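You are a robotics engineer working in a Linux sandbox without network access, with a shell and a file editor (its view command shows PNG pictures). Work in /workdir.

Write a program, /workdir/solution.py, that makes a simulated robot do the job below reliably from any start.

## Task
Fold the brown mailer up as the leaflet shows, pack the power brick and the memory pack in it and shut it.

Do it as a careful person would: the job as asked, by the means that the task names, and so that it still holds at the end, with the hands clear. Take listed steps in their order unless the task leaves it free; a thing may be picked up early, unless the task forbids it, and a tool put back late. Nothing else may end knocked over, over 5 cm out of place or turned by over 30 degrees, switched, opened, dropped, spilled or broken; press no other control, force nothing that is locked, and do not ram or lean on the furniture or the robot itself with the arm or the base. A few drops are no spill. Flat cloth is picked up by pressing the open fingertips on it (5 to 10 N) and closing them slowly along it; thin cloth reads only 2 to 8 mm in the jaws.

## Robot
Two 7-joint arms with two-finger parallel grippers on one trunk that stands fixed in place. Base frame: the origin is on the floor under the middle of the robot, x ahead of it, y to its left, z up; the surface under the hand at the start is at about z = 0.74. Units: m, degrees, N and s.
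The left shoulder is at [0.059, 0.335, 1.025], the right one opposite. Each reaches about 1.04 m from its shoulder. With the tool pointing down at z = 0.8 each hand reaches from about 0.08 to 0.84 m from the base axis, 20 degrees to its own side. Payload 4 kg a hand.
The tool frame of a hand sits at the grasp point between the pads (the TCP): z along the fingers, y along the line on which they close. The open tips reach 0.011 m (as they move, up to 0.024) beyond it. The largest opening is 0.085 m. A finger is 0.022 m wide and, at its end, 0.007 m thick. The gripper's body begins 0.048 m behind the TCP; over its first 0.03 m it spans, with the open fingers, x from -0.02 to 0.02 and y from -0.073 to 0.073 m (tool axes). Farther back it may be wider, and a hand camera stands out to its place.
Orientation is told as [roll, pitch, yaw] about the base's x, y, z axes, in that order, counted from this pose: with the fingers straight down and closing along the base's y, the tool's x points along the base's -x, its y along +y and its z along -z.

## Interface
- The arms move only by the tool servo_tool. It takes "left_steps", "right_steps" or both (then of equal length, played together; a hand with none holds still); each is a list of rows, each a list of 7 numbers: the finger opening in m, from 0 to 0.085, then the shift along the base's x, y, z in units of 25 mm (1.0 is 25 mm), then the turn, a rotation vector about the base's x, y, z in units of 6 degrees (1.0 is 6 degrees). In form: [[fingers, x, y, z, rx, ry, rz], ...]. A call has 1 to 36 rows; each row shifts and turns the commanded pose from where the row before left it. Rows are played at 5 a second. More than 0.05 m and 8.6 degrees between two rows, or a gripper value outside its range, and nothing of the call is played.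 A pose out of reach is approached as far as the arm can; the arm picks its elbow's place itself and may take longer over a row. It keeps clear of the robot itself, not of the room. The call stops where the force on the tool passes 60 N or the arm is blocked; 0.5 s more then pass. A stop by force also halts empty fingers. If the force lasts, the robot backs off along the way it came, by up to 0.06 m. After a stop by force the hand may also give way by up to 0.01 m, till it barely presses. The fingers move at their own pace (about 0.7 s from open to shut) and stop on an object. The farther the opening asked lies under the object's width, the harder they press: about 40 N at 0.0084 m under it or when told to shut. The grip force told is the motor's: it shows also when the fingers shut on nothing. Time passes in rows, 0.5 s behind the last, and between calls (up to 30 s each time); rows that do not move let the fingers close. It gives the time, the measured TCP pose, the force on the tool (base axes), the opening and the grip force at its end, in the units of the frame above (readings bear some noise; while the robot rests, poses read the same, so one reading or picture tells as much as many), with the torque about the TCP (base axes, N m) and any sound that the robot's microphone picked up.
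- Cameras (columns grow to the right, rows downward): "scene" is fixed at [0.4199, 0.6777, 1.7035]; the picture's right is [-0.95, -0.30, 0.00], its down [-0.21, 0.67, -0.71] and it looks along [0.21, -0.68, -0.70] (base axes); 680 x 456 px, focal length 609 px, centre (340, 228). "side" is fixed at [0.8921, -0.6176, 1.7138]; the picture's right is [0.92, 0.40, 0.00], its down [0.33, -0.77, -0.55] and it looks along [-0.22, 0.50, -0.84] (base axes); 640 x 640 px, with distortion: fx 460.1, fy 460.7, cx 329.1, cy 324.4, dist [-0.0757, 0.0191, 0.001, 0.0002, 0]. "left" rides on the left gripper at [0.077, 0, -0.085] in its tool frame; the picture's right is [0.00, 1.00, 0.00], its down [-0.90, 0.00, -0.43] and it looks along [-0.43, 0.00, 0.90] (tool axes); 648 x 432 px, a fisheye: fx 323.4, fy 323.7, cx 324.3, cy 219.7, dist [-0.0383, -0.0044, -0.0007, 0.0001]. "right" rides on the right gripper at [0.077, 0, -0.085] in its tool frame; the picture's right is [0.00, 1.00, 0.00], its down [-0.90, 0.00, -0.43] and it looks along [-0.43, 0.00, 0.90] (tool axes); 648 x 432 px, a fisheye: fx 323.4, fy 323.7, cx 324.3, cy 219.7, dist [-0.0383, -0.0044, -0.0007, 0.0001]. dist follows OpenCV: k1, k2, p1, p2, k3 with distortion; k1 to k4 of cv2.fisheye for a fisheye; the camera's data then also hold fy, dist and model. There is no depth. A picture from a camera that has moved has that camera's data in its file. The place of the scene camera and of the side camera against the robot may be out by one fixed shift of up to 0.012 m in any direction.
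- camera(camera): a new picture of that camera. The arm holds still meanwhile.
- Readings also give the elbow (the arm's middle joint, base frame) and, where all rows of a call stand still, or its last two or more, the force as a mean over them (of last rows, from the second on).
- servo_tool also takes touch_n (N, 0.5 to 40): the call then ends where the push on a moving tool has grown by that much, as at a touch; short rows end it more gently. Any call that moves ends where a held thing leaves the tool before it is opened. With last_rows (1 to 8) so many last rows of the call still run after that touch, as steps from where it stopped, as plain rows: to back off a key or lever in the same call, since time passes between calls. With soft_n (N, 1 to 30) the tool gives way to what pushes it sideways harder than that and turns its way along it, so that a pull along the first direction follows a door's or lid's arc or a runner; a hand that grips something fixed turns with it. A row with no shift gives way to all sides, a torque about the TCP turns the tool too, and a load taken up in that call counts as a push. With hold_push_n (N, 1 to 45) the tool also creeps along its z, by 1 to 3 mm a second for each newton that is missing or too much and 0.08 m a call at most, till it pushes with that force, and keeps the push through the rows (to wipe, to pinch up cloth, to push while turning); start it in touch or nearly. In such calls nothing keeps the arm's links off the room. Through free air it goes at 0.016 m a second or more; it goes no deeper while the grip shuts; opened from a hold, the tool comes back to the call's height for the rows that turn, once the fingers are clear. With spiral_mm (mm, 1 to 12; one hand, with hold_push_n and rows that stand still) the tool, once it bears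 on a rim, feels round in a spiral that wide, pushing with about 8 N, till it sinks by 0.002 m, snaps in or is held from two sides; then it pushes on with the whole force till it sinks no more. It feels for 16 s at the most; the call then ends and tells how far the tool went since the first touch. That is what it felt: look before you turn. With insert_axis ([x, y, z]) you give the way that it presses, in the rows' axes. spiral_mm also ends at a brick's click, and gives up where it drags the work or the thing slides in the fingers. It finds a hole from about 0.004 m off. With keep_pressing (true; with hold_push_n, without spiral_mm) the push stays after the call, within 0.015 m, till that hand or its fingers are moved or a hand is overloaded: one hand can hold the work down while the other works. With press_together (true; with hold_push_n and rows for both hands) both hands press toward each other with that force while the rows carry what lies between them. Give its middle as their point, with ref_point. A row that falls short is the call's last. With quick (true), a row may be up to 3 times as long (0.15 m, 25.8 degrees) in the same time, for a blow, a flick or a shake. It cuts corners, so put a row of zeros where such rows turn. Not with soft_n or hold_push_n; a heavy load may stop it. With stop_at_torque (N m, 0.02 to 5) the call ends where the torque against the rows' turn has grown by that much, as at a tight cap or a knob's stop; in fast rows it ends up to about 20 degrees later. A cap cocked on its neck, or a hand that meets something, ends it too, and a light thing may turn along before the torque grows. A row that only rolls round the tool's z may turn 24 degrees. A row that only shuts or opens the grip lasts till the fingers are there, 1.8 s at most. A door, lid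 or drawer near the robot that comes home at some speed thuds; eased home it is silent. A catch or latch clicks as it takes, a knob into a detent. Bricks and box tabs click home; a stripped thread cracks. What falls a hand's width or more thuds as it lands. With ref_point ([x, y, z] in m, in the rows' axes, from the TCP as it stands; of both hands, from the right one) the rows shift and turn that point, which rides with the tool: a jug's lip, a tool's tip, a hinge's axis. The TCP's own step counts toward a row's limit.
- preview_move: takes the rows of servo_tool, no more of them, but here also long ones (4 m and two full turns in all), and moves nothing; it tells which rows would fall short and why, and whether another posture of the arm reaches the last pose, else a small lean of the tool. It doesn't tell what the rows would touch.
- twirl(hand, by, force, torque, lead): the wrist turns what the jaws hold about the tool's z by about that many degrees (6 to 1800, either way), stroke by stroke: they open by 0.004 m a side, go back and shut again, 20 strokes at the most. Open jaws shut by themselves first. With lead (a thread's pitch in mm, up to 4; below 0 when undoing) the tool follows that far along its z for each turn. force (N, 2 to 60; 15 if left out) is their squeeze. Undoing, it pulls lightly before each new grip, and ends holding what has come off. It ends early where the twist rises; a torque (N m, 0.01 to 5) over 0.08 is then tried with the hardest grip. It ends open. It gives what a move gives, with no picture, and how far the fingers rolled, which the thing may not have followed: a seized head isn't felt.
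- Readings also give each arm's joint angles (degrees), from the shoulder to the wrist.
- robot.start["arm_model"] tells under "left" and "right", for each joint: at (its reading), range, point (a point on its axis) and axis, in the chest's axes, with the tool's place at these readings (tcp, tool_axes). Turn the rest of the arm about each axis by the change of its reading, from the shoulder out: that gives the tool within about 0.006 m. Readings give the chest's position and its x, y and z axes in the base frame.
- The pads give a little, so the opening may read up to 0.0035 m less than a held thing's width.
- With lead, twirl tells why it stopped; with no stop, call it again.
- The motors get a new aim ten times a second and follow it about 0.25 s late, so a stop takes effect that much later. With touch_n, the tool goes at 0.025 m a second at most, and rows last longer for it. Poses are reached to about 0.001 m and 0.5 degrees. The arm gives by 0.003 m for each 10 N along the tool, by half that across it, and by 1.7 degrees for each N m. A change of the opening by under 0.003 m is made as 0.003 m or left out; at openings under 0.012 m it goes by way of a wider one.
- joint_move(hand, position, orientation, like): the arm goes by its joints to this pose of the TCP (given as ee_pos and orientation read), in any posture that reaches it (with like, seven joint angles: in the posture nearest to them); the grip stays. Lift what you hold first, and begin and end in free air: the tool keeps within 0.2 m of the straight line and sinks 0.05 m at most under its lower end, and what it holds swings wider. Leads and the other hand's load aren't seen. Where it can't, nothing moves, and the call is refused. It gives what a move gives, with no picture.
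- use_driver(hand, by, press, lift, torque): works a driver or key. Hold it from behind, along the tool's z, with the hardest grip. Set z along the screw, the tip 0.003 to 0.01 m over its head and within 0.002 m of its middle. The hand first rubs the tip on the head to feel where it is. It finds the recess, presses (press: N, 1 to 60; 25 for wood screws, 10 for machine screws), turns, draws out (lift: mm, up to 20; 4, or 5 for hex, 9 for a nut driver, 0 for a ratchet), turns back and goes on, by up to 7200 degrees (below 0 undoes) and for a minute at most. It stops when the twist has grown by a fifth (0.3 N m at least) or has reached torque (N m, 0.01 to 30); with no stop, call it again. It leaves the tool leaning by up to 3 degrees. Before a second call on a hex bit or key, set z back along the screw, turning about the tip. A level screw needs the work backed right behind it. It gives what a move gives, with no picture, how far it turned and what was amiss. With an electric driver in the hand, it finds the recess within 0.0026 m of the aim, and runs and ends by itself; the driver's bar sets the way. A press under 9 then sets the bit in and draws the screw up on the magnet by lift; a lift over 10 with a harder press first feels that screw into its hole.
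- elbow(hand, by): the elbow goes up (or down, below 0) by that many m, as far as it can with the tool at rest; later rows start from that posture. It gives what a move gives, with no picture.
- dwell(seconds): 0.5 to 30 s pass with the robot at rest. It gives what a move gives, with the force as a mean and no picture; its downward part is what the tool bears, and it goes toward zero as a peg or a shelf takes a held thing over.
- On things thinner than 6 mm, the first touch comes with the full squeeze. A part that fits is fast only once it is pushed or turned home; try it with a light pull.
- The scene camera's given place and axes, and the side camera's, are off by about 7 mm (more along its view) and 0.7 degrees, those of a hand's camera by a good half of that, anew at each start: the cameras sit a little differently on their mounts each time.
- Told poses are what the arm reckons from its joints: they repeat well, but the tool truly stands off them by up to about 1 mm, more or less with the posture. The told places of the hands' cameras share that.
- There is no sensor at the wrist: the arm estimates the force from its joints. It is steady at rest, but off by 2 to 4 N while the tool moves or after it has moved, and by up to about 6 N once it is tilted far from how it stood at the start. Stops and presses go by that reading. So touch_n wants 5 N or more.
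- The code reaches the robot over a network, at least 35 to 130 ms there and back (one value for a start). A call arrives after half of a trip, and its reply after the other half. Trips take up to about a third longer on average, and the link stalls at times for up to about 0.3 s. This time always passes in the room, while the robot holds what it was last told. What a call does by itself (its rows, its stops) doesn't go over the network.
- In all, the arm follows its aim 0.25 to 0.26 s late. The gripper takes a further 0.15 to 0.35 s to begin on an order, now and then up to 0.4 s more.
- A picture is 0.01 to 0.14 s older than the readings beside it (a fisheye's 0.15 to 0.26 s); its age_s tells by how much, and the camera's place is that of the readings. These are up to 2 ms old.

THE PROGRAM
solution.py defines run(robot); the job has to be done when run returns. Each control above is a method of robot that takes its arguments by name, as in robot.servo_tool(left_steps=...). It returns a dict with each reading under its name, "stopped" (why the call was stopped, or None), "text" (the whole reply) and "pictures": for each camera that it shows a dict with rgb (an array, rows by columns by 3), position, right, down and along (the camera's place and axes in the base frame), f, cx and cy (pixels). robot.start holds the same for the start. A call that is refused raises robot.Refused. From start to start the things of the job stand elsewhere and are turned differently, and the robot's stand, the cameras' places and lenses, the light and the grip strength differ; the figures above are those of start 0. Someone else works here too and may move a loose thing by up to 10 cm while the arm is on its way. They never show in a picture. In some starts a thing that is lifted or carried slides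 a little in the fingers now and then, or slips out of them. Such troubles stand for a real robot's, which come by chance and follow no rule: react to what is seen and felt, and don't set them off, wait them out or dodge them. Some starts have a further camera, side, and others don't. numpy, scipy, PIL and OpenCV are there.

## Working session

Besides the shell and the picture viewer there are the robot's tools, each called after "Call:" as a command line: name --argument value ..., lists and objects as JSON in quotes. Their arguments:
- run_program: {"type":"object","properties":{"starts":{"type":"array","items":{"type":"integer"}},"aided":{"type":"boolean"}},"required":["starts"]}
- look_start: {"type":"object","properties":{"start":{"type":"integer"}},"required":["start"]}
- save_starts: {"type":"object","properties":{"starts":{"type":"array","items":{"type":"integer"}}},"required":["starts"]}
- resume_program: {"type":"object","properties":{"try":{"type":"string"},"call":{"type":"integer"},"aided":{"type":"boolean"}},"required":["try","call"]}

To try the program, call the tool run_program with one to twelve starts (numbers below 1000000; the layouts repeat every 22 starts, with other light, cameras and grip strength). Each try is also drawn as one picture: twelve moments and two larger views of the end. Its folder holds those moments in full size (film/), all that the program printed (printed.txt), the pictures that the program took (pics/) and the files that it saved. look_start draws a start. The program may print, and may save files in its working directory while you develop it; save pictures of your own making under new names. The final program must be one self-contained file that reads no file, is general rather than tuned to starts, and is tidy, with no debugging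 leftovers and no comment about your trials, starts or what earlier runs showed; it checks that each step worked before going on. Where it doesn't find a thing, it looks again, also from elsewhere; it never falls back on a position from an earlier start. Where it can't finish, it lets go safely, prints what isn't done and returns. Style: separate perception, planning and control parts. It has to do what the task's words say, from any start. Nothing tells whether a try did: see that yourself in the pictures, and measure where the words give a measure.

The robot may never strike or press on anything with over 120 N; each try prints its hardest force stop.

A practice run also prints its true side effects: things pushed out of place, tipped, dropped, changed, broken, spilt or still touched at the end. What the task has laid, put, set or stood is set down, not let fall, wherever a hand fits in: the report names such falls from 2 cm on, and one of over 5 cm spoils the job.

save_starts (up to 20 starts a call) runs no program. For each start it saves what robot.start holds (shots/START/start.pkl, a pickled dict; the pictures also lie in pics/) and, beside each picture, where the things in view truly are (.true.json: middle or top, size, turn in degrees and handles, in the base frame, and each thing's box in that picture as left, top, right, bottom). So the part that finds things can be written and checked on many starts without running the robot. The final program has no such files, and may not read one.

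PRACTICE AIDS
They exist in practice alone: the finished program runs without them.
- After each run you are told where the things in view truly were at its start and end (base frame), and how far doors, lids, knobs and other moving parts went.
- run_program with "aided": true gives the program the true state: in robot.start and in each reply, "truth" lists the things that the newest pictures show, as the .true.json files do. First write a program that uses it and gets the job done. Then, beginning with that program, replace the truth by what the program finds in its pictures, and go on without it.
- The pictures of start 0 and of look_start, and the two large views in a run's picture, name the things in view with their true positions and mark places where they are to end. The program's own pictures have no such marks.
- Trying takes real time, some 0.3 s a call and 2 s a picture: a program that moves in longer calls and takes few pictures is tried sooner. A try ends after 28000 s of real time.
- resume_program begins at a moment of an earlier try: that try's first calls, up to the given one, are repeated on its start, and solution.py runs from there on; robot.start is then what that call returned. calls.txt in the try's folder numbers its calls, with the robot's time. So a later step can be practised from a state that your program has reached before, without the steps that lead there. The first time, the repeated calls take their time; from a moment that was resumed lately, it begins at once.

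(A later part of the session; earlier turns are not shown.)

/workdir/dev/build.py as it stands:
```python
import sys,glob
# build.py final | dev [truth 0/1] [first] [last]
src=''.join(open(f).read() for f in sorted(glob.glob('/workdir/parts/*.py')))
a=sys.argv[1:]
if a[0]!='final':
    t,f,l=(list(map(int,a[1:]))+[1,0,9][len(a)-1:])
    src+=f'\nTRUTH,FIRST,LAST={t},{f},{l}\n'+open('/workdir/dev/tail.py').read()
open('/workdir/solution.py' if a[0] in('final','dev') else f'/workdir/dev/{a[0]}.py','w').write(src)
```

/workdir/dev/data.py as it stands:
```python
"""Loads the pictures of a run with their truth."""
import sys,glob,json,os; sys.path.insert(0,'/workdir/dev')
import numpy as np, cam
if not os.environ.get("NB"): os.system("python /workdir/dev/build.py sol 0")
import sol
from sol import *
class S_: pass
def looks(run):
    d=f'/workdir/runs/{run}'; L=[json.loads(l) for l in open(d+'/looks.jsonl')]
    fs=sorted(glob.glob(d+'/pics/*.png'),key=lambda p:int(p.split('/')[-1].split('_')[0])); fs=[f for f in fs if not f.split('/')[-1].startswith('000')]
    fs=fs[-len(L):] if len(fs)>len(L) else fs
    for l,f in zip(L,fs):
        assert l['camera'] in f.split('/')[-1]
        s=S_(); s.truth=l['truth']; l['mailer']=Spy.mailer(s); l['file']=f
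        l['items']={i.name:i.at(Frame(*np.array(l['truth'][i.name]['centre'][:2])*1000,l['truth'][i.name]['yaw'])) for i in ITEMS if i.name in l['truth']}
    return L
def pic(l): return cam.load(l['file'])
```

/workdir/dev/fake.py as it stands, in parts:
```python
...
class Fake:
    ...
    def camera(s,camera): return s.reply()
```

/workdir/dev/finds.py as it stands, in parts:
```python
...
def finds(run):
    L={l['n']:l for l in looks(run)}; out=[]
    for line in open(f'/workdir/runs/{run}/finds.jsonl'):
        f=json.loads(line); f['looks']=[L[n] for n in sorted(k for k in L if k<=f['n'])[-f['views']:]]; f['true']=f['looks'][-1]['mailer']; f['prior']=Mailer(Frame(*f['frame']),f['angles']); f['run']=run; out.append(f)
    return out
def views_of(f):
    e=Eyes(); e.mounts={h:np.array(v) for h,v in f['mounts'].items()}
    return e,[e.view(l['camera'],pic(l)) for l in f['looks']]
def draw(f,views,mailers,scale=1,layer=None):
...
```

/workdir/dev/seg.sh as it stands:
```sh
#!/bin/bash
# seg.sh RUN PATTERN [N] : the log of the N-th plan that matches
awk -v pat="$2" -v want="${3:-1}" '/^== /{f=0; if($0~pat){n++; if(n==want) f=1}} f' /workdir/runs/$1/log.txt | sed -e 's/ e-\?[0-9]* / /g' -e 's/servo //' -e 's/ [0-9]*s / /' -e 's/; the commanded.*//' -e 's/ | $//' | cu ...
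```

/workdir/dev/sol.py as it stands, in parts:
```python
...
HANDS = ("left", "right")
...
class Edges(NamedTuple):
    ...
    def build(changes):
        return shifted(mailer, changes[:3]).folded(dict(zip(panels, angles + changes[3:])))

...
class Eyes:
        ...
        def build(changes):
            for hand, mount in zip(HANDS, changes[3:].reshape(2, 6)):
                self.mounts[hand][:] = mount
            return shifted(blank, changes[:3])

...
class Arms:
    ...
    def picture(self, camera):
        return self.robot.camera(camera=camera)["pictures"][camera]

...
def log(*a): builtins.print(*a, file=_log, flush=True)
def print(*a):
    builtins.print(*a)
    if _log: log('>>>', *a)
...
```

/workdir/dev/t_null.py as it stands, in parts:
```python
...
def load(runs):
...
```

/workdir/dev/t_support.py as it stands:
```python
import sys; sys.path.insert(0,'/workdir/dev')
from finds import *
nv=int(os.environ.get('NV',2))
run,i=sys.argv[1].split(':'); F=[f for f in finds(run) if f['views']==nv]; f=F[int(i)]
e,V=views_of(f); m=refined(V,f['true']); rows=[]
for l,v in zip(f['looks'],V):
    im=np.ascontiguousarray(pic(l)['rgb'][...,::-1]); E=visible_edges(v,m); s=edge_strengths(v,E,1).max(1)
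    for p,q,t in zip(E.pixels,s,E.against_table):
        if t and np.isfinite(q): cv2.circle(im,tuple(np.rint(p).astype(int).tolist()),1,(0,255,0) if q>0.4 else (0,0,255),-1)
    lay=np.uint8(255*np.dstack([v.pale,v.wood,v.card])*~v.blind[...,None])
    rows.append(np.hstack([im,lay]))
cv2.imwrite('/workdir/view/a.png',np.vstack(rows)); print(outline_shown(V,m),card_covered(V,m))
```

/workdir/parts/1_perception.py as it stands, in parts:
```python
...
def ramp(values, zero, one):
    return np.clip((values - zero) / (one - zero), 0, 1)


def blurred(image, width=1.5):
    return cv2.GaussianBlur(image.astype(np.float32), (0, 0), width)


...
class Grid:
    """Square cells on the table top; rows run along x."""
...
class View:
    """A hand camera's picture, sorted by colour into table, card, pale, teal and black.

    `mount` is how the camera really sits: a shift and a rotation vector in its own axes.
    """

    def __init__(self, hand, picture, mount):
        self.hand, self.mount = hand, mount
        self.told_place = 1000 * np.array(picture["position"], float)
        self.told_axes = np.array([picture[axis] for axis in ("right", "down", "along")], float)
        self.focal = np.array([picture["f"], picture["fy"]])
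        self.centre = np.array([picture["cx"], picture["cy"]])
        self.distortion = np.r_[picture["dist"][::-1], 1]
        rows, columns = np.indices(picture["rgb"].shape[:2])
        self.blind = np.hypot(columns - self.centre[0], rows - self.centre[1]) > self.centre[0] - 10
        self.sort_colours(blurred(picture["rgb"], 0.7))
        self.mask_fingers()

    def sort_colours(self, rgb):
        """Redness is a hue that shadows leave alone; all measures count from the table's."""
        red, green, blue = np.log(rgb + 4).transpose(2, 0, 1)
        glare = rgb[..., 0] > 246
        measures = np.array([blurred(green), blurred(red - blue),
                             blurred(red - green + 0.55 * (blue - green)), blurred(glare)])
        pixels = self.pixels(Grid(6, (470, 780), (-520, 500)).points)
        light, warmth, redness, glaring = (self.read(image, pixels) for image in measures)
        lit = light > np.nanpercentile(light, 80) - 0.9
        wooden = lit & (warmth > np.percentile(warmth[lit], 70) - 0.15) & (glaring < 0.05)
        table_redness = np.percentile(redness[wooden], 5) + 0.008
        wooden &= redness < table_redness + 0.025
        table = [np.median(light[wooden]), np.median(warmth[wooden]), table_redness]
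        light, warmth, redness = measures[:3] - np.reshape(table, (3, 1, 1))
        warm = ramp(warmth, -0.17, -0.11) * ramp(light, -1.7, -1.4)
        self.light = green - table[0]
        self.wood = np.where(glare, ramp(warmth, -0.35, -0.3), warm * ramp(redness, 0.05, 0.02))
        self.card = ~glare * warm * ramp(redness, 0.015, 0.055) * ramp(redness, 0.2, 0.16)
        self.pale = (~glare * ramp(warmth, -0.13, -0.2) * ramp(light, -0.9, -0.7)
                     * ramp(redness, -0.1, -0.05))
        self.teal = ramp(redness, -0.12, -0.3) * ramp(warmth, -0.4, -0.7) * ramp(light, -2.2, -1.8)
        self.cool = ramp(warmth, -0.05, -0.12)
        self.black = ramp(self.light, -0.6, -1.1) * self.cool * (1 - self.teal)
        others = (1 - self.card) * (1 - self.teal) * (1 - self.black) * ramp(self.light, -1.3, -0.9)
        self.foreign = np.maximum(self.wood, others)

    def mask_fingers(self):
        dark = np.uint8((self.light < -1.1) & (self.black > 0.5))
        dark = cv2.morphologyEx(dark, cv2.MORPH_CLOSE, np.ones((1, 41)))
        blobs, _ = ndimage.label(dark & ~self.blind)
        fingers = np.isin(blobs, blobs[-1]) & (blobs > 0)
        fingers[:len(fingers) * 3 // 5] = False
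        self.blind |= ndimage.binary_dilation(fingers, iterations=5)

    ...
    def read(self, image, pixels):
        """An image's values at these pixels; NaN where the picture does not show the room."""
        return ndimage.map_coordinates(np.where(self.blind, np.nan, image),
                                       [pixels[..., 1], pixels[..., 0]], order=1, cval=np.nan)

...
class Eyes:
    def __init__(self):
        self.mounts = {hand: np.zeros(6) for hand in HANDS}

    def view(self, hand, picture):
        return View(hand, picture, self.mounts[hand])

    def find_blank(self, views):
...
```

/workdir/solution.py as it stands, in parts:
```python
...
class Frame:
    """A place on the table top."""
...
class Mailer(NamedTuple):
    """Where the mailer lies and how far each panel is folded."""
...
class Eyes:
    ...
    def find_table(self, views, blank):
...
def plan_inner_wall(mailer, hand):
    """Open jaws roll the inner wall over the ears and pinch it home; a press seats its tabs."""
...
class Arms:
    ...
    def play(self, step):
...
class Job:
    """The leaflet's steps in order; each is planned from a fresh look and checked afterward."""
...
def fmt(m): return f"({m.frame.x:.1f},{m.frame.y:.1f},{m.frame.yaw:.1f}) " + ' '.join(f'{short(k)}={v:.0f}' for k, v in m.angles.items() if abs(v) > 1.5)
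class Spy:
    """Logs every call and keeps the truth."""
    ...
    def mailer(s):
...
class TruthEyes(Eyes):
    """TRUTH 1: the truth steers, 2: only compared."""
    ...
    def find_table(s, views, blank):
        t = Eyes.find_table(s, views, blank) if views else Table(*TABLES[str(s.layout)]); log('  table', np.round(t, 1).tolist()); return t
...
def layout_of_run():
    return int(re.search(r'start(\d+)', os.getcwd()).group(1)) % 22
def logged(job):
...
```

```bash
cd /workdir && python - <<'E'
s=open('parts/1_perception.py').read()
old=s[s.index('    `mount` is how the camera really sits'):s.index('        warm = ramp(warmth, -0.17')]
new='''    `mount` is how the camera really sits: a shift and a rotation vector in its own axes.
    `usual_tone` is the table's tone in the camera's first picture, unless this is the first.
    """

    def __init__(self, hand, picture, mount, usual_tone):
        self.hand, self.mount = hand, mount
        self.told_place = 1000 * np.array(picture["position"], float)
        self.told_axes = np.array([picture[axis] for axis in ("right", "down", "along")], float)
        self.focal = np.array([picture["f"], picture["fy"]])
        self.centre = np.array([picture["cx"], picture["cy"]])
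        self.distortion = np.r_[picture["dist"][::-1], 1]
        rows, columns = np.indices(picture["rgb"].shape[:2])
        self.blind = np.hypot(columns - self.centre[0], rows - self.centre[1]) > self.centre[0] - 10
        self.sort_colours(blurred(picture["rgb"], 0.7), usual_tone)
        self.mask_fingers()

    def table_tone(self, measures, usual):
        """The light, warmth and redness of the table where it is neither shaded nor glaring."""
        pixels = self.pixels(Grid(6, (470, 800), (-520, 500)).points)
        light, warmth, redness, glaring = (self.read(image, pixels) for image in measures)
        wooden = glaring < 0.05
        if usual is None:
            lit = light > np.nanpercentile(light, 80) - 0.9
            wooden &= lit & (warmth > np.percentile(warmth[lit], 70) - 0.15)
        else:
            wooden &= (np.abs(np.dstack([light, warmth, redness]) - usual) < (1.3, 0.07, 0.04)).all(2)
            if wooden.sum() < 200:
                return usual
        least_red = np.percentile(redness[wooden], 5) + 0.009
        wooden &= redness < least_red + 0.025
        return np.array([np.median(light[wooden]), np.median(warmth[wooden]), least_red])

    def sort_colours(self, rgb, usual_tone):
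        """Redness is a hue that shadows leave alone; all measures count from the table's."""
        red, green, blue = np.log(rgb + 4).transpose(2, 0, 1)
        glare = rgb[..., 0] > 246
        measures = np.array([blurred(green), blurred(red - blue),
                             blurred(red - green + 0.55 * (blue - green)), blurred(glare)])
        self.tone = self.table_tone(measures, usual_tone)
        light, warmth, redness = measures[:3] - self.tone[:, None, None]
'''
s=s.replace(old,new).replace("self.light = green - table[0]","self.light = green - self.tone[0]")
s=s.replace('''        self.mounts = {hand: np.zeros(6) for hand in HANDS}

    def view(self, hand, picture):
        return View(hand, picture, self.mounts[hand])
''','''        self.mounts, self.tones = {hand: np.zeros(6) for hand in HANDS}, {}

    def view(self, hand, picture):
        view = View(hand, picture, self.mounts[hand], self.tones.get(hand))
        self.tones.setdefault(hand, view.tone)
        return view
''')
open('parts/1_perception.py','w').write(s)
s=open('dev/finds.py').read()
s=s.replace('''    e=Eyes(); e.mounts={h:np.array(v) for h,v in f['mounts'].items()}
''','''    e=Eyes(); e.mounts={h:np.array(v) for h,v in f['mounts'].items()}; e.tones=tones_of(f['run'])
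''').replace("def views_of(f):","""import functools
@functools.lru_cache(None)
def tones_of(run):
    e=Eyes()
    for l in looks(run)[:2]: e.view(l['camera'],pic(l))
    return e.tones
def views_of(f):""")
open('dev/finds.py','w').write(s)
E
cat dev/all_find.sh; python dev/t_support.py 055_start13:-1; grep -ln "View(" dev/*.py
```

```text
cd /workdir; python dev/build.py sol 0; export NB=1 OMP_NUM_THREADS=1
python dev/t_find.py 054_start4 054_start6 054_start10 054_start0 > /tmp/a.txt 2>&1 & python dev/t_find.py 052_start1 052_start3 052_start9 > /tmp/b.txt 2>&1; wait; cat /tmp/a.txt /tmp/b.txt
0.9114470842332614 78569.39
dev/sol.py
```

View /workdir/view/a.png

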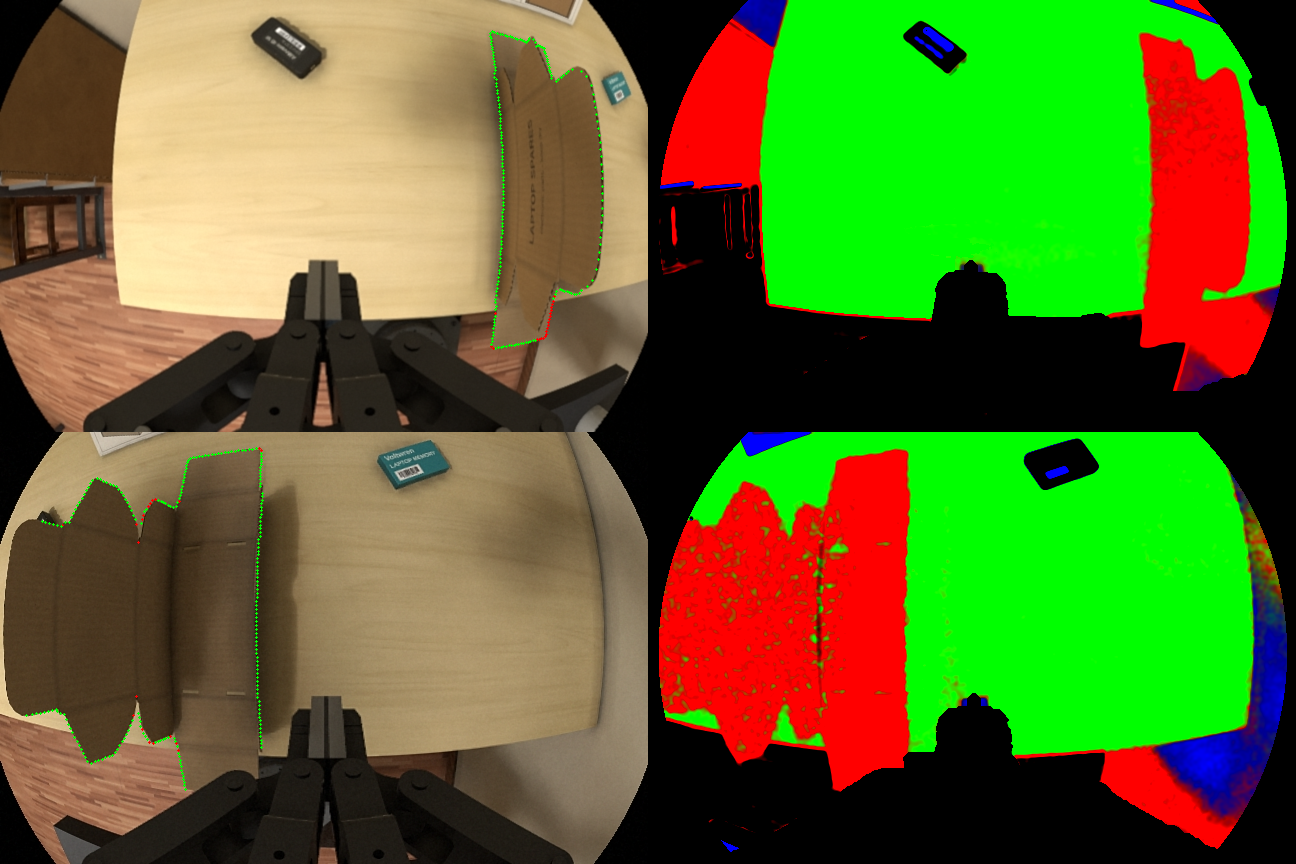

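```bash
cd /workdir && cat > dev/all_find.sh <<'E'
cd /workdir; python dev/build.py sol 0; export NB=1 OMP_NUM_THREADS=1
python dev/t_find.py 054_start4 054_start6 054_start10 054_start0 055_start13 > /tmp/a.txt 2>&1 & python dev/t_find.py 052_start1 052_start3 052_start9 055_start11 055_start14 > /tmp/b.txt 2>&1; wait; cat /tmp/a.txt /tmp/b.txt
E
time bash dev/all_find.sh
```

```text
054_start4
 17  prior [+0.0 +0.0 +0.0] err [-1.5 +1.3 -0.6] front90+4 LT93-25 RFE90-3 RBE90-3 q 0 0.89 31828 1.0s
 23 lid flap prior [-0.3 +0.0 +0.0] err [-0.6 +1.7 -0.7] LT93-21 LI87-4 RFE90-4 RBE90-3 q 0 0.77 20338 4.0s
054_start6
 11  prior [-0.5 -3.5 +0.0] err [-1.9 -2.0 +0.4]  q 0 0.95 97783 0.7s
 28 lid flap prior [-0.3 +0.3 +0.0] err [-2.0 -1.1 -0.4] lid91+7 LFE90-7 LBE90-3 LT92+6 RBE90-6 q 0 0.96 29804 3.7s
054_start10
 7 back prior [+0.2 +1.4 -0.2] err [-0.8 -2.6 -0.1]  q 0 0.92 79001 3.5s
 10 LBE LFE prior [-0.4 +0.3 -1.0] err [-0.7 -1.8 -0.3] LFE87-4 q 0 0.98 94071 4.5s
 25 lid flap prior [+0.0 +0.0 +0.0] err [-0.3 -0.6 -0.3] lid91+7 LFE90-6 LBE90-5 LW92-3 LT93+8 RBE90-6 RT91+6 RI89-10 q 0 1.00 30225 3.5s
054_start0
 20 lid flap prior [+0.0 +0.3 +0.0] err [-0.1 -0.4 -0.5] lid91+4 LBE90-4 LT93+7 LI86-4 RFE90-3 RBE90-3 RT90-4 RI89+3 q 0 0.97 30675 3.3s
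055_start13
052_start1
 4 front prior [-5.3 -1.0 -1.0] err [-1.2 +0.1 -0.1] front85-6 LFE-10+9 RFE-10+9 q 0 0.92 95997 3.5s
 5  prior [-0.1 -0.7 +0.1] err [-1.6 +1.7 -0.2] LFE-10+9 RFE-10+9 q 0 0.92 97331 1.1s
 6 back prior [+0.8 +1.4 -0.2] err [-0.7 +0.7 -0.5] LFE-10+9 RFE-10+9 q 0 0.90 80815 3.7s
 7  prior [-0.5 -1.9 +0.0] err [-1.1 +0.6 +0.1] LFE-10+8 RFE-10+9 q 0 0.93 93339 1.2s
 8 RBE RFE prior [+0.0 +0.0 +0.0] err [-1.3 +0.6 +0.1] LFE-10+8 q 0 0.94 95948 4.3s
 22 lid flap prior [+0.7 +0.7 +0.0] err [-1.3 +1.2 -0.6] lid91+7 LFE90-5 LBE90-3 LI87-7 RFE90-3 RBE90-3 q 0 0.98 30310 4.4s
052_start3
 3 front prior [-5.1 +1.7 -2.2] err [-0.8 -1.5 +0.3] LFE-8+8 RFE-8+7 q 0 0.93 99258 3.8s
 4  prior [+0.6 +0.3 +0.1] err [-0.7 -0.1 +0.1] LFE-8+8 RFE-8+7 q 0 0.96 96994 0.9s
 5 back prior [+1.0 +2.4 -0.2] err [+0.3 -1.1 -0.0] LFE-8+7 RFE-8+7 q 0 0.95 83541 2.6s
 6  prior [-0.5 -0.4 +0.0] err [-1.6 -1.3 +0.5] LFE-8+7 RFE-8+7 q 0 0.94 95129 0.7s
 7 RBE RFE prior [-0.5 +0.2 +0.0] err [-1.6 -1.0 +0.4] LFE-8+7 q 0 0.96 96711 3.0s
 21 lid flap prior [+0.0 +0.0 +0.0] err [-1.1 -0.1 +0.0] lid91+7 LFE90-4 LBE90-5 LI87+3 RBE90-3 RT91-4 q 0 0.96 30790 4.2s
052_start9
 3 front prior [-4.3 +1.5 -2.0] err [-0.3 -0.1 +0.2] LFE-10+10 RFE-10+9 q 0 0.89 96967 3.5s
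 4  prior [+0.2 -0.4 -0.3] err [+0.3 +0.1 +0.1] LFE-10+10 RFE-10+9 q 0 0.94 99332 1.1s
 5 back prior [+1.0 +2.7 -0.1] err [+0.3 +0.9 -0.2] LFE-10+10 RFE-10+9 q 0 0.93 85592 3.6s
 6  prior [+0.0 -0.4 +0.0] err [-0.8 -0.4 +0.2] LFE-10+10 RFE-10+9 q 0 0.92 95231 1.2s
 7 RBE RFE prior [-1.0 +0.2 +0.0] err [-1.0 -0.5 +0.3] LFE-10+9 q 0 0.95 99293 4.5s
 8 LBE LFE prior [+1.7 +0.3 -2.0] err [-1.6 -0.7 -0.2] LFE85-3 LBE90-4 q 0 0.96 96665 4.4s
 9 RO prior [-0.9 -3.2 +0.0] err [-0.5 -0.8 +0.4] LFE85-3 LBE90-4 q 0 0.97 94790 3.8s
 25 lid flap prior [+0.7 +0.0 +0.0] err [-0.2 +0.4 +0.2] lid91-7 LFE90-3 LT92+3 RFE90-3 RBE90-3 RT92-4 q 0 1.00 30427 3.8s
055_start11
055_start14
 5  prior [+0.5 +1.4 +0.0] err [-1.5 -2.2 +0.4]  q 0 0.96 100662 1.1s
 7 LBE LFE prior [-0.2 -2.3 -0.7] err [-0.8 -2.4 -0.2] LFE90-5 q 0 0.94 96564 4.1s
 8 RO front prior [-1.1 -4.1 -0.2] err [-0.7 -1.8 -0.1] LFE89-4 q 0 0.96 92382 3.6s
 9 LO front prior [-0.4 +0.3 -0.1] err [-0.6 -2.3 +0.2] LFE89-4 q 0 0.97 94210 4.0s
 10 RO RT RI front back prior [-2.3 -1.9 -0.8] err [-1.7 -2.1 -0.3] RT38+18 RI62-18 q 0 0.96 80920 6.7s
real	4m48.593s
user	9m15.727s
sys	0m0.545s
```

```bash
cd /workdir && bash dev/seg.sh 055_start14 inner_wall 1; echo; bash dev/seg.sh 055_start11 inner_wall 1; grep -n "look" runs/055_start14/log.txt | tail -4;  grep -n "look" runs/055_start11/log.txt | tail -4
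```

```text
== plan_inner_wall {'hand': 'right'} {'left': (None, 65), 'right': ([27, 14, 0, 97, 13, 50, -34], 49)}
[228] joint R0(208,-15,271) f[1,-2,-2] g0
[229] L22(-56,-9,16) f[0,-1,0] g0 | (549.4,60.0,-89.1)
[230] L6(-55,-9,4) f[0,-4,14] g0 | (549.6,60.0,-89.1)
[231] L4(-55,-9,4) f[-2,-7,26] g0
[232] L3(-55,-9,4) f[-1,-1,22] g0
  unmoved True 0.85 [-0.9 -2.2 +0.4]
[234] R36(254,-8,66) f[0,-2,-2] g56
[235] R2(254,-8,67) f[0,-2,0] g56
[236] R24(92,-7,82) f[1,-3,4] g56 | front=78 LBE=88 RFE=105 RBE=105 RO=93 RT=52 RI=18
[237] L4(-54,-10,24) f[0,0,-2] g0 | RI=19
[238] L3(-55,-9,105) f[0,-1,-1] g0 | (549.6,60.0,-89.2)
[239] L6(-99,5,122) f[1,-1,0] g85 | (549.7,60.0,-89.0) RFE=104 RI=20
[240] L3(-100,4,77) f[0,-2,1] g85 | RBE=104
[241] L5(-99,9,69) f[0,0,11] g87 | LFE=91 LBE=90 RFE=106 RBE=102 RO=92 RI=21
[242] L2(-99,10,69) f[1,1,10] g84 | LBE=91
[243] L2(-99,5,65) f[1,-1,3] g75 | LFE=90 LBE=90 RFE=94 RBE=91 RO=90 RT=55 RI=20
   ! stopped in row 2 (left hand): the held thing left the tool
[244] L2(-99,5,66) f[1,-1,10] g79 | LBE=89 RFE=92 RI=19
[245] L2(-99,4,64) f[1,0,11] g70 | RFE=90 RBE=90 RT=56
[246] L2(-99,4,65) f[0,-1,3] g60 | LFE=89 RI=18
   ! stopped in row 2 (left hand): the held thing left the tool
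[247] L2(-99,3,64) f[0,-1,13] g64 | (549.0,60.3,-89.0)
[248] L2(-98,4,63) f[-1,0,14] g56 | LFE=90 RW=-2
[249] L2(-98,6,65) f[0,-2,2] g48 | LFE=89
   ! stopped in row 2 (left hand): the held thing left the tool
[250] L2(-98,4,63) f[0,2,16] g49 | RI=17
[251] R15(90,-8,20) f[0,-2,1] g36 | (549.1,60.3,-88.9) front=83 RT=67 RI=87
[252] R3(91,-8,15) f[-1,-2,1] g33 | RI=92
[253] R13(101,-8,13) f[-4,-2,0] g9 | (549.1,60.0,-88.9) RI=113
[254] R5(101,-8,14) f[-3,-4,-1] g30 | (549.3,60.1,-88.7) RT=63 RI=107
[255] R3(100,-10,98) f[0,-2,-3] g30 | (550.0,58.3,-88.0) LFE=88 LBE=88 RFE=86 RBE=89 RO=53 RT=38 RI=62 tilt1
[256] R4(100,-10,92) f[3,-2,2] g9 | RO=49 RI=57
[257] R2(99,-10,76) f[6,-2,7] g10 | RO=41 RT=56 RI=58
[258] R8(93,-9,73) f[1,-3,3] g0 | (550.0,59.3,-88.0) LBE=89 RFE=99 RBE=87 RO=44 RT=43 RI=79
   ! stopped in row 5 (right hand): the held thing left the tool
[259] R7(93,-9,72) f[-3,-5,25] g0 | (551.0,59.7,-88.0) RBE=89 RT=42 RI=80
[260] R2(99,-12,128) f[0,-1,-1] g0 | (551.1,59.5,-88.0) back=89 lid=-4 RFE=86 RT=38 RI=62
[261] L3(-99,4,83) f[0,-1,-1] g50 | (551.0,59.7,-88.0) RBE=85
[262] L4(-99,4,192) f[1,0,1] g50 | (550.6,59.8,-88.0) front=79
[263] L23(-227,-9,267) f[1,-2,0] g0 | (550.8,59.6,-88.4) back=76
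[264] R36(232,-21,261) f[1,-2,-1] g0 | (551.0,59.7,-88.0)
[265] R4(232,-22,268) f[1,-1,0] g0
  look (551.0,59.7,-88.0) front=79 back=76 LFE=88 LBE=89 LO=46 RFE=86 RBE=85 RO=44 RT=38 RI=62 q0.96 ERR [-1.7 -2.1 -0.3] RT+17 RI-18

== plan_inner_wall {'hand': 'right'} {'left': (None, 63), 'right': ([14, 14, -13, 98, 17, 50, -35], 55)}
[249] joint R0(205,-31,270) f[1,-1,-2] g0
[250] L22(-58,-7,17) f[2,-2,-2] g0 | (563.4,35.4,-88.0)
[251] L6(-57,-6,4) f[1,-3,12] g0
[252] L4(-58,-6,4) f[-1,-7,25] g0 | (563.4,35.2,-88.1)
[253] L3(-58,-6,4) f[2,-3,21] g0
  unmoved True 0.86 [+0.7 -0.2 -0.1]
[255] R36(250,-8,66) f[0,-1,1] g56
[256] R2(251,-8,66) f[1,0,0] g56
[257] R24(90,-7,81) f[0,0,4] g57 | RFE=105 RBE=105 RO=93 RT=51 RI=21
[258] L4(-57,-6,24) f[3,0,-3] g0 | RT=50
[259] L3(-57,-6,105) f[0,-2,0] g0 | (563.3,35.3,-88.0) RFE=104 RI=22
[260] L6(-101,7,122) f[1,0,-2] g85 | RBE=104
[261] L3(-102,7,78) f[0,-1,0] g85 | RFE=103 RI=23
[262] L5(-101,11,70) f[0,1,11] g87 | LFE=84 RFE=106
[263] L2(-101,11,70) f[0,2,10] g87
[264] L2(-101,6,65) f[1,-3,7] g81 | RFE=93 RBE=93 RO=91 RT=54 RI=22
[265] L2(-101,6,64) f[1,-1,6] g73 | RFE=92 RBE=91 RO=90 RT=55 RI=21
[266] L2(-101,4,62) f[1,-1,6] g65 | LO=45 RFE=90 RBE=90
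[267] L2(-101,3,61) f[1,-1,6] g59 | LO=42 RT=56 RI=20
[268] L2(-101,1,59) f[1,-1,7] g52 | (563.3,35.7,-88.0) LO=39
[269] R15(88,-7,20) f[-2,-1,3] g36 | (563.3,35.5,-88.0) front=89 RT=100 RI=51
[270] R3(90,-7,14) f[-2,0,1] g33 | (563.3,35.3,-88.0) RT=99 RI=58
[271] R13(101,-7,15) f[-2,-2,3] g9 | (563.6,35.0,-88.1) LBE=87 LO=36 RT=71 RI=110
[272] R5(100,-8,14) f[-2,-3,1] g30 | RT=78 RI=101
[273] R3(100,-7,99) f[0,-2,-1] g30 | (563.7,35.0,-88.0)
[274] R4(97,-7,90) f[0,0,0] g0
[275] R2(97,-8,75) f[0,0,1] g0 | RT=79
[276] R8(96,-8,70) f[3,-9,24] g0 | RT=94 RI=86
   ! heard: click, click
[277] R2(97,-8,131) f[0,1,-1] g0 | lid=-2 RT=93
[278] L3(-101,1,77) f[2,-3,-2] g49 | LBE=86
   ! stopped in row 3 (left hand): the held thing left the tool
[279] L1(-102,-0,78) f[2,0,-2] g49 | (564.0,35.0,-88.0)
[280] L4(-102,-0,189) f[-2,-2,-1] g49 | (563.7,35.1,-88.1) back=89
[281] L24(-231,-16,270) f[2,0,-3] g0
[282] R36(229,-31,264) f[-1,-2,0] g0 | (564.0,35.0,-88.0)
[283] R4(229,-33,270) f[-3,-1,0] g0
  look (564.0,35.0,-88.0) front=89 back=89 LFE=84 LBE=86 LO=36 RFE=90 RBE=90 RO=90 RT=93 RI=86 q0.98 ERR [+0.1 -0.1 -0.4] RFE-4 RBE-4 RT-4 RI+3
229:  look (549.3,60.0,-89.0) front=79 back=68 LFE=89 LBE=89 LO=46 RFE=86 RBE=85 RO=44 q0.97 ERR [-0.6 -2.2 +0.2] LFE-4
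273:  look (551.0,59.7,-88.0) front=79 back=76 LFE=88 LBE=89 LO=46 RFE=86 RBE=85 RO=44 RT=38 RI=62 q0.96 ERR [-1.7 -2.1 -0.3] RT+17 RI-18
310:    self.look(expected)
312:  File "solution.py", line 1894, in look
260:  look (563.3,35.3,-88.0) front=78 back=68 LFE=83 LBE=89 LO=46 RFE=85 RBE=85 RO=44 q0.97 ERR [+0.8 -0.3 -0.1] 
299:  look (564.0,35.0,-88.0) front=89 back=89 LFE=84 LBE=86 LO=36 RFE=90 RBE=90 RO=90 RT=93 RI=86 q0.98 ERR [+0.1 -0.1 -0.4] RFE-4 RBE-4 RT-4 RI+3
324:  look (564.7,35.3,-88.0) front=89 back=89 LFE=90 LBE=90 LO=90 LT=93 LI=86 RFE=90 RBE=90 RO=90 RT=93 RI=86 q0.95 ERR [+0.5 +0.2 -0.3] LFE-6 LBE-7 LT+9 LI-3 RFE-3 RT-3
359:    subject = look_again(steps[index], subject, self.views([steps[index].hand]))
```

```bash
cd /workdir && for r in 051_start0 051_start10 051_start6 052_start0 052_start1 052_start3 052_start9 054_start0 054_start4 054_start6 054_start10 055_start12; do echo "-- $r"; bash dev/seg.sh $r inner_wall 1 | awk '/L5\(/{f=1} f{print} /R15/{exit}' | sed -e 's/^\[[0-9]*\] //' -e 's/(5[0-9.,-]*)//' -e 's/ |.*front=/ front=/' -e 's/ |.*//' -e 's/ *! stopped.*/STOP/' | tr '\n' ' ' | sed -e 's/L2(-[0-9]*,/(/g'; echo; done; grep -h "held thing" runs/055_start14/log.txt | head -2
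```

```text
-- 051_start0
L5(-101,13,70) f[0,1,11] g85 (12,68) f[1,0,3] g75 STOP (11,67) f[2,0,8] g78 (10,65) f[1,1,6] g71 (10,64) f[1,1,6] g64 (10,63) f[2,2,5] g58 (10,62) f[1,1,6] g52 (10,61) f[1,0,8] g46 (10,61) f[1,1,8] g40 (10,61) f[0,1,10] g34 R15(88,-9,21) f[0,-1,3] g36 front=83 RT=71 RI=81 
-- 051_start10

-- 051_start6

-- 052_start0

-- 052_start1
L5(-101,11,69) f[1,1,13] g87 (9,65) f[-1,1,6] g76 STOP (8,62) f[-1,0,12] g79 (6,62) f[-1,2,6] g80 (4,61) f[-1,3,6] g73 (2,60) f[-2,2,6] g66 (2,58) f[-2,2,7] g59 (2,58) f[-1,2,8] g52 R15(87,-8,20) f[0,0,2] g37 front=89 RT=98 RI=52 
-- 052_start3
L5(-101,9,69) f[0,1,10] g87 (9,69) f[0,2,11] g87 (6,67) f[-2,0,5] g80 STOP (5,64) f[0,0,8] g81 (4,62) f[0,0,5] g73 (3,60) f[0,-1,6] g66 (2,59) f[-1,0,4] g59 (2,57) f[0,1,7] g52 R15(88,-8,21) f[2,0,6] g37 front=90 RO=89 RT=98 RI=51 
-- 052_start9
L5(-101,11,70) f[0,0,11] g87 (10,69) f[-1,1,11] g87 (6,66) f[0,-2,8] g79 (5,64) f[0,-1,7] g74 (4,63) f[-1,-1,8] g67 (3,62) f[0,-1,8] g60 (2,61) f[0,-2,6] g52 R15(87,-7,22) f[-3,1,2] g37 front=89 RO=89 RT=98 RI=52 
-- 054_start0
L5(-101,11,69) f[0,-1,12] g87 (11,69) f[0,1,12] g84 (7,67) f[1,0,3] g77 STOP (6,64) f[1,-1,8] g80 (6,62) f[0,0,8] g72 (4,61) f[1,-1,7] g66 (2,60) f[1,0,6] g59 (2,58) f[1,0,6] g52 R15(87,-8,20) f[-2,1,3] g36 front=89 RT=99 RI=52 
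-- 054_start4
L5(-102,10,69) f[-1,3,12] g87 (10,69) f[-1,3,12] g87 (7,66) f[0,3,4] g76 STOP (5,64) f[1,2,8] g78 (4,62) f[-1,1,8] g70 (3,62) f[-1,1,3] g62 STOP (3,61) f[0,1,7] g65 (1,59) f[-1,2,6] g57 (-0,57) f[0,2,6] g49 R15(87,-8,21) f[-1,1,1] g36 front=90 RT=98 RI=51 
-- 054_start6
L5(-101,10,69) f[-2,0,10] g87 (10,69) f[-1,1,10] g87 (5,65) f[-2,0,1] g79 STOP (5,64) f[-1,0,7] g80 (5,63) f[-2,2,6] g73 (3,61) f[-1,1,6] g66 (2,60) f[-1,1,5] g58 (1,58) f[-1,1,5] g52 R15(87,-8,21) f[-1,0,3] g37 front=91 RO=89 RT=98 RI=51 
-- 054_start10
L5(-102,10,69) f[0,2,11] g87 (7,67) f[0,0,2] g83 STOP (6,65) f[0,0,10] g85 (5,64) f[0,0,4] g76 STOP (6,64) f[0,0,10] g77 (4,62) f[0,2,7] g72 (3,60) f[1,2,7] g64 (2,60) f[-1,2,5] g55 STOP (1,59) f[-1,2,8] g58 (0,57) f[0,2,7] g50 R15(88,-7,22) f[1,1,6] g36 front=91 LBE=87 RT=98 RI=52 
-- 055_start12

   ! stopped in row 2 (left hand): the held thing left the tool; the commanded pose is now the measured one
   ! stopped in row 2 (left hand): the held thing left the tool; the commanded pose is now the measured one
```

```bash
cd /workdir && cat > dev/exp.sh <<'E'
#!/bin/bash
# exp.sh : dev build with the run function from stdin
cd /workdir; python dev/build.py dev ${1:-2} 0 9
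cat >> solution.py <<'F'

def setup(robot, run, n):
    """A job in the state of find number n of that run."""
    spy = Spy(robot); job = logged(Job(spy)); job.eyes = TruthEyes(); job.eyes.spy = spy; job.eyes.layout = layout_of_run()
    f = [f for f in map(json.loads, open(f'/workdir/runs/{run}/finds.jsonl')) if f['n'] <= n][-1]
    job.mailer = Mailer(Frame(*f['frame']), f['angles']); job.eyes.mounts = {h: np.array(v) for h, v in f['mounts'].items()}
    import sys; sys.path.insert(0, '/workdir/dev'); import cam, glob
    for h in HANDS: job.eyes.view(h, cam.load([p for p in sorted(glob.glob(f'/workdir/runs/{run}/pics/*_{h}.png')) if '/000_' not in p][0]))
    job.table = job.eyes.find_table(None, None); job.arms.wall = job.table.right
    return spy, job
def snap(spy, *cams):
    for c in cams: spy.camera(camera=c)
    log('   SNAP', fmt(spy.mailer()))
F
cat >> solution.py
E
chmod +x dev/exp.sh; dev/exp.sh <<'E'
def run(robot):
    spy, job = setup(robot, '055_start14', 238)
    steps = plan_inner_wall(job.mailer, 'right')
    i = [k for k, s in enumerate(steps) if isinstance(s, Release)][0]
    snap(spy, 'scene')
    for k, s in enumerate(steps[i + 1:i + 11]):
        job.arms.play(s)
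        if k in (2, 5, 8): snap(spy, 'left', 'scene')
    snap(spy, 'left', 'right', 'scene')
E
sed -n 236,240p runs/055_start14/calls.txt
```

```text
236 628.4 s servo_tool
237 629.7 s servo_tool
238 630.9 s servo_tool
239 632.7 s servo_tool
240 633.9 s servo_tool
```

Call:
resume_program --try "055_start14" --call 238 --aided true

```text
start 14: the program ran to its end; ended at 652 s after 22 calls; force stops 0; side effects: mailer left front ear is still touched; mailer left back ear is still touched; mailer right inner is still touched; mailer lid is still touched; picture: runs/056_start14/film.png
truly, at the start (base frame, m): brown mailer middle [0.557, 0.087, 0.741], turned -69.0 degrees; power brick middle [0.634, 0.39, 0.752], turned -59.0 degrees; brown mailer inside top [0.561, 0.088, 0.743], turned -69.0 degrees; memory pack middle [0.699, -0.349, 0.749], turned 80.0 degrees; brown mailer left wall top middle [0.493, 0.249, 0.741], turned to 0.0 degrees (shut 90.0, open 0.0); brown mailer left outer wall middle [0.507, 0.215, 0.741], turned to 0.0 degrees (shut 90.0, open 0.0); brown mailer left inner wall middle [0.48, 0.284, 0.741], turned to 0.0 degrees (shut 90.0, open 0.0); brown mailer left back ear middle [0.598, 0.24, 0.741], turned to 0.0 degrees (shut 90.0, open 0.0); brown mailer right front ear middle [0.516, -0.067, 0.741], turned to -0.0 degrees (shut 90.0, open 0.0); brown mailer right inner wall middle [0.634, -0.11, 0.741], turned to 0.0 degrees (shut 90.0, open 0.0); brown mailer left front ear middle [0.423, 0.171, 0.741], turned to -0.0 degrees (shut 90.0, open 0.0); brown mailer right wall top middle [0.621, -0.076, 0.741], turned to 0.0 degrees (shut 90.0, open 0.0); brown mailer right outer wall middle [0.607, -0.041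, 0.741], turned to 0.0 degrees (shut 90.0, open 0.0); brown mailer left lid wing middle [0.691, 0.265, 0.741], turned to 0.0 degrees (shut 90.0, open 0.0); brown mailer back wall middle [0.646, 0.121, 0.741], turned to -0.0 degrees (shut 90.0, open 0.0); brown mailer front wall middle [0.468, 0.052, 0.741], turned to 0.0 degrees (shut 90.0, open 0.0)
truly, at the end (base frame, m): brown mailer middle [0.55, 0.06, 0.741], turned -89.0 degrees; power brick middle [0.723, 0.421, 0.752], turned 53.0 degrees; brown mailer inside top [0.554, 0.06, 0.743], turned -89.0 degrees; memory pack middle [0.699, -0.349, 0.749], turned 80.0 degrees; brown mailer right inner wall middle [0.551, -0.021, 0.779], turned to 54.0 degrees (shut 90.0, open 0.0); brown mailer right outer wall middle [0.551, -0.044, 0.776], turned to 89.1 degrees (shut 90.0, open 0.0); brown mailer right front ear middle [0.518, -0.041, 0.774], turned to 89.5 degrees (shut 90.0, open 0.0); brown mailer right wall top middle [0.551, -0.041, 0.809], turned to 98.2 degrees (shut 90.0, open 0.0); brown mailer right back ear middle [0.586, -0.039, 0.775], turned to 89.5 degrees (shut 90.0, open 0.0); brown mailer left back ear middle [0.583, 0.161, 0.775], turned to 89.5 degrees (shut 90.0, open 0.0); brown mailer left front ear middle [0.514, 0.16, 0.774], turned to 89.2 degrees (shut 90.0, open 0.0); brown mailer left wall top middle [0.547, 0.213, 0.793], turned to 1.3 degrees (shut 90.0, open 0.0); brown mailer left outer wall middle [0.547, 0.187, 0.766], turned to 46.3 degrees (shut 90.0, open 0.0); brown mailer left inner wall middle [0.547, 0.237, 0.821], turned to 1.3 degrees (shut 90.0, open 0.0); brown mailer left lid wing middle [0.615, 0.179, 0.87], turned to -0.7 degrees (shut 90.0, open 0.0); brown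 mailer front wall middle [0.488, 0.059, 0.775], turned to 90.4 degrees (shut 90.0, open 0.0)
truly, parts that move: brown mailer left wall top turns from 90 (shut) to 0 (open) degrees: 0 at the start, 0 to 6 on the way, 1.3 at the end; brown mailer left outer wall turns from 90 (shut) to 0 (open) degrees: 0 at the start, -0.1 to 86.9 on the way, 46.3 at the end; brown mailer left inner wall turns from 90 (shut) to 0 (open) degrees: 0 at the start, 0 to 5.4 on the way, 1.3 at the end; brown mailer left back ear turns from 90 (shut) to 0 (open) degrees: 0 at the start, -3.5 to 152.3 on the way, 89.5 at the end; brown mailer right front ear turns from 90 (shut) to 0 (open) degrees: -0 at the start, -2 to 148.4 on the way, 89.5 at the end; brown mailer right inner wall turns from 90 (shut) to 0 (open) degrees: 0 at the start, 0 to 54 on the way, 54 at the end; brown mailer left front ear turns from 90 (shut) to 0 (open) degrees: -0 at the start, -2 to 153.4 on the way, 89.2 at the end; brown mailer right wall top turns from 90 (shut) to 0 (open) degrees: 0 at the start, 0 to 98.2 on the way, 98.2 at the end
```

```bash
cd /workdir && cut -c1-150 runs/056_start14/log.txt | sed -e 's/ e-\?[0-9]* / /g' -e 's/servo //' -e 's/; the comm.*//'; python - <<'E'
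import cv2,glob,numpy as np
fs=sorted(glob.glob('/workdir/runs/056_start14/pics/*_left.png')); print(fs)
ims=[cv2.resize(cv2.imread(f)[150:400,150:500],None,fx=2,fy=2,interpolation=cv2.INTER_CUBIC) for f in fs[-4:]]
cv2.imwrite('/workdir/view/a.png',np.vstack([np.hstack(ims[:2]),np.hstack(ims[2:])]))
E
```

```text
  table [363.5, 876.0, -598.2, 681.7]
   SNAP (549.6,60.0,-89.2) front=78 LFE=89 LBE=88 LO=46 RFE=105 RBE=105 RO=93 RT=52 RI=19
[2] 633s L6(-100,5,121) f[1,-1,0] g85 | (549.7,60.0,-89.0) front=78 LFE=89 LBE=88 LO=46 RFE=104 RBE=105 RO=93 RT=52 RI=20
[3] 634s L3(-100,4,77) f[0,0,1] g85 | RBE=104
[4] 636s L5(-99,9,70) f[0,0,12] g87 | LFE=90 LBE=89 RFE=106 RBE=103 RO=92 RI=21
   SNAP (549.7,60.0,-89.0) front=78 LFE=90 LBE=89 LO=46 RFE=106 RBE=103 RO=92 RT=52 RI=21
[7] 638s L2(-99,6,67) f[0,-1,3] g83 | LBE=90 RFE=100 RBE=98 RO=91 RT=54 RI=20
   ! stopped in row 2 (left hand): the held thing left the tool
[8] 639s L2(-99,5,64) f[1,0,9] g84 | RFE=90 RBE=93 RO=90 RT=55 RI=19
[9] 640s L2(-99,4,64) f[1,-1,3] g78 | LFE=89 LBE=89 RBE=90 RT=56
   ! stopped in row 2 (left hand): the held thing left the tool
[10] 641s L2(-99,4,63) f[1,0,7] g79 | RI=18
[11] 643s L2(-99,3,62) f[1,-1,6] g71 | LBE=90
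   SNAP (549.7,60.0,-89.0) front=78 LFE=89 LBE=90 LO=46 RFE=90 RBE=90 RO=90 RT=56 RI=18
[14] 644s L2(-100,2,60) f[0,-1,5] g66 | LBE=89
[15] 646s L2(-100,1,59) f[-1,-1,5] g58 | 
[16] 648s L2(-99,0,58) f[0,-2,6] g51 | LBE=90 RT=57
   SNAP (549.7,60.0,-89.0) front=78 LFE=89 LBE=90 LO=46 RFE=90 RBE=90 RO=90 RT=57 RI=18
[19] 651s R15(89,-8,20) f[-1,-1,2] g36 | (549.6,60.0,-89.2) front=90 RO=89 RT=98 RI=54
   SNAP (549.6,60.0,-89.2) front=90 LFE=89 LBE=90 LO=46 RFE=90 RBE=90 RO=89 RT=98 RI=54
['/workdir/runs/056_start14/pics/286_left.png', '/workdir/runs/056_start14/pics/293_left.png', '/workdir/runs/056_start14/pics/298_left.png', '/workdir/runs/056_start14/pics/301_left.png']
```

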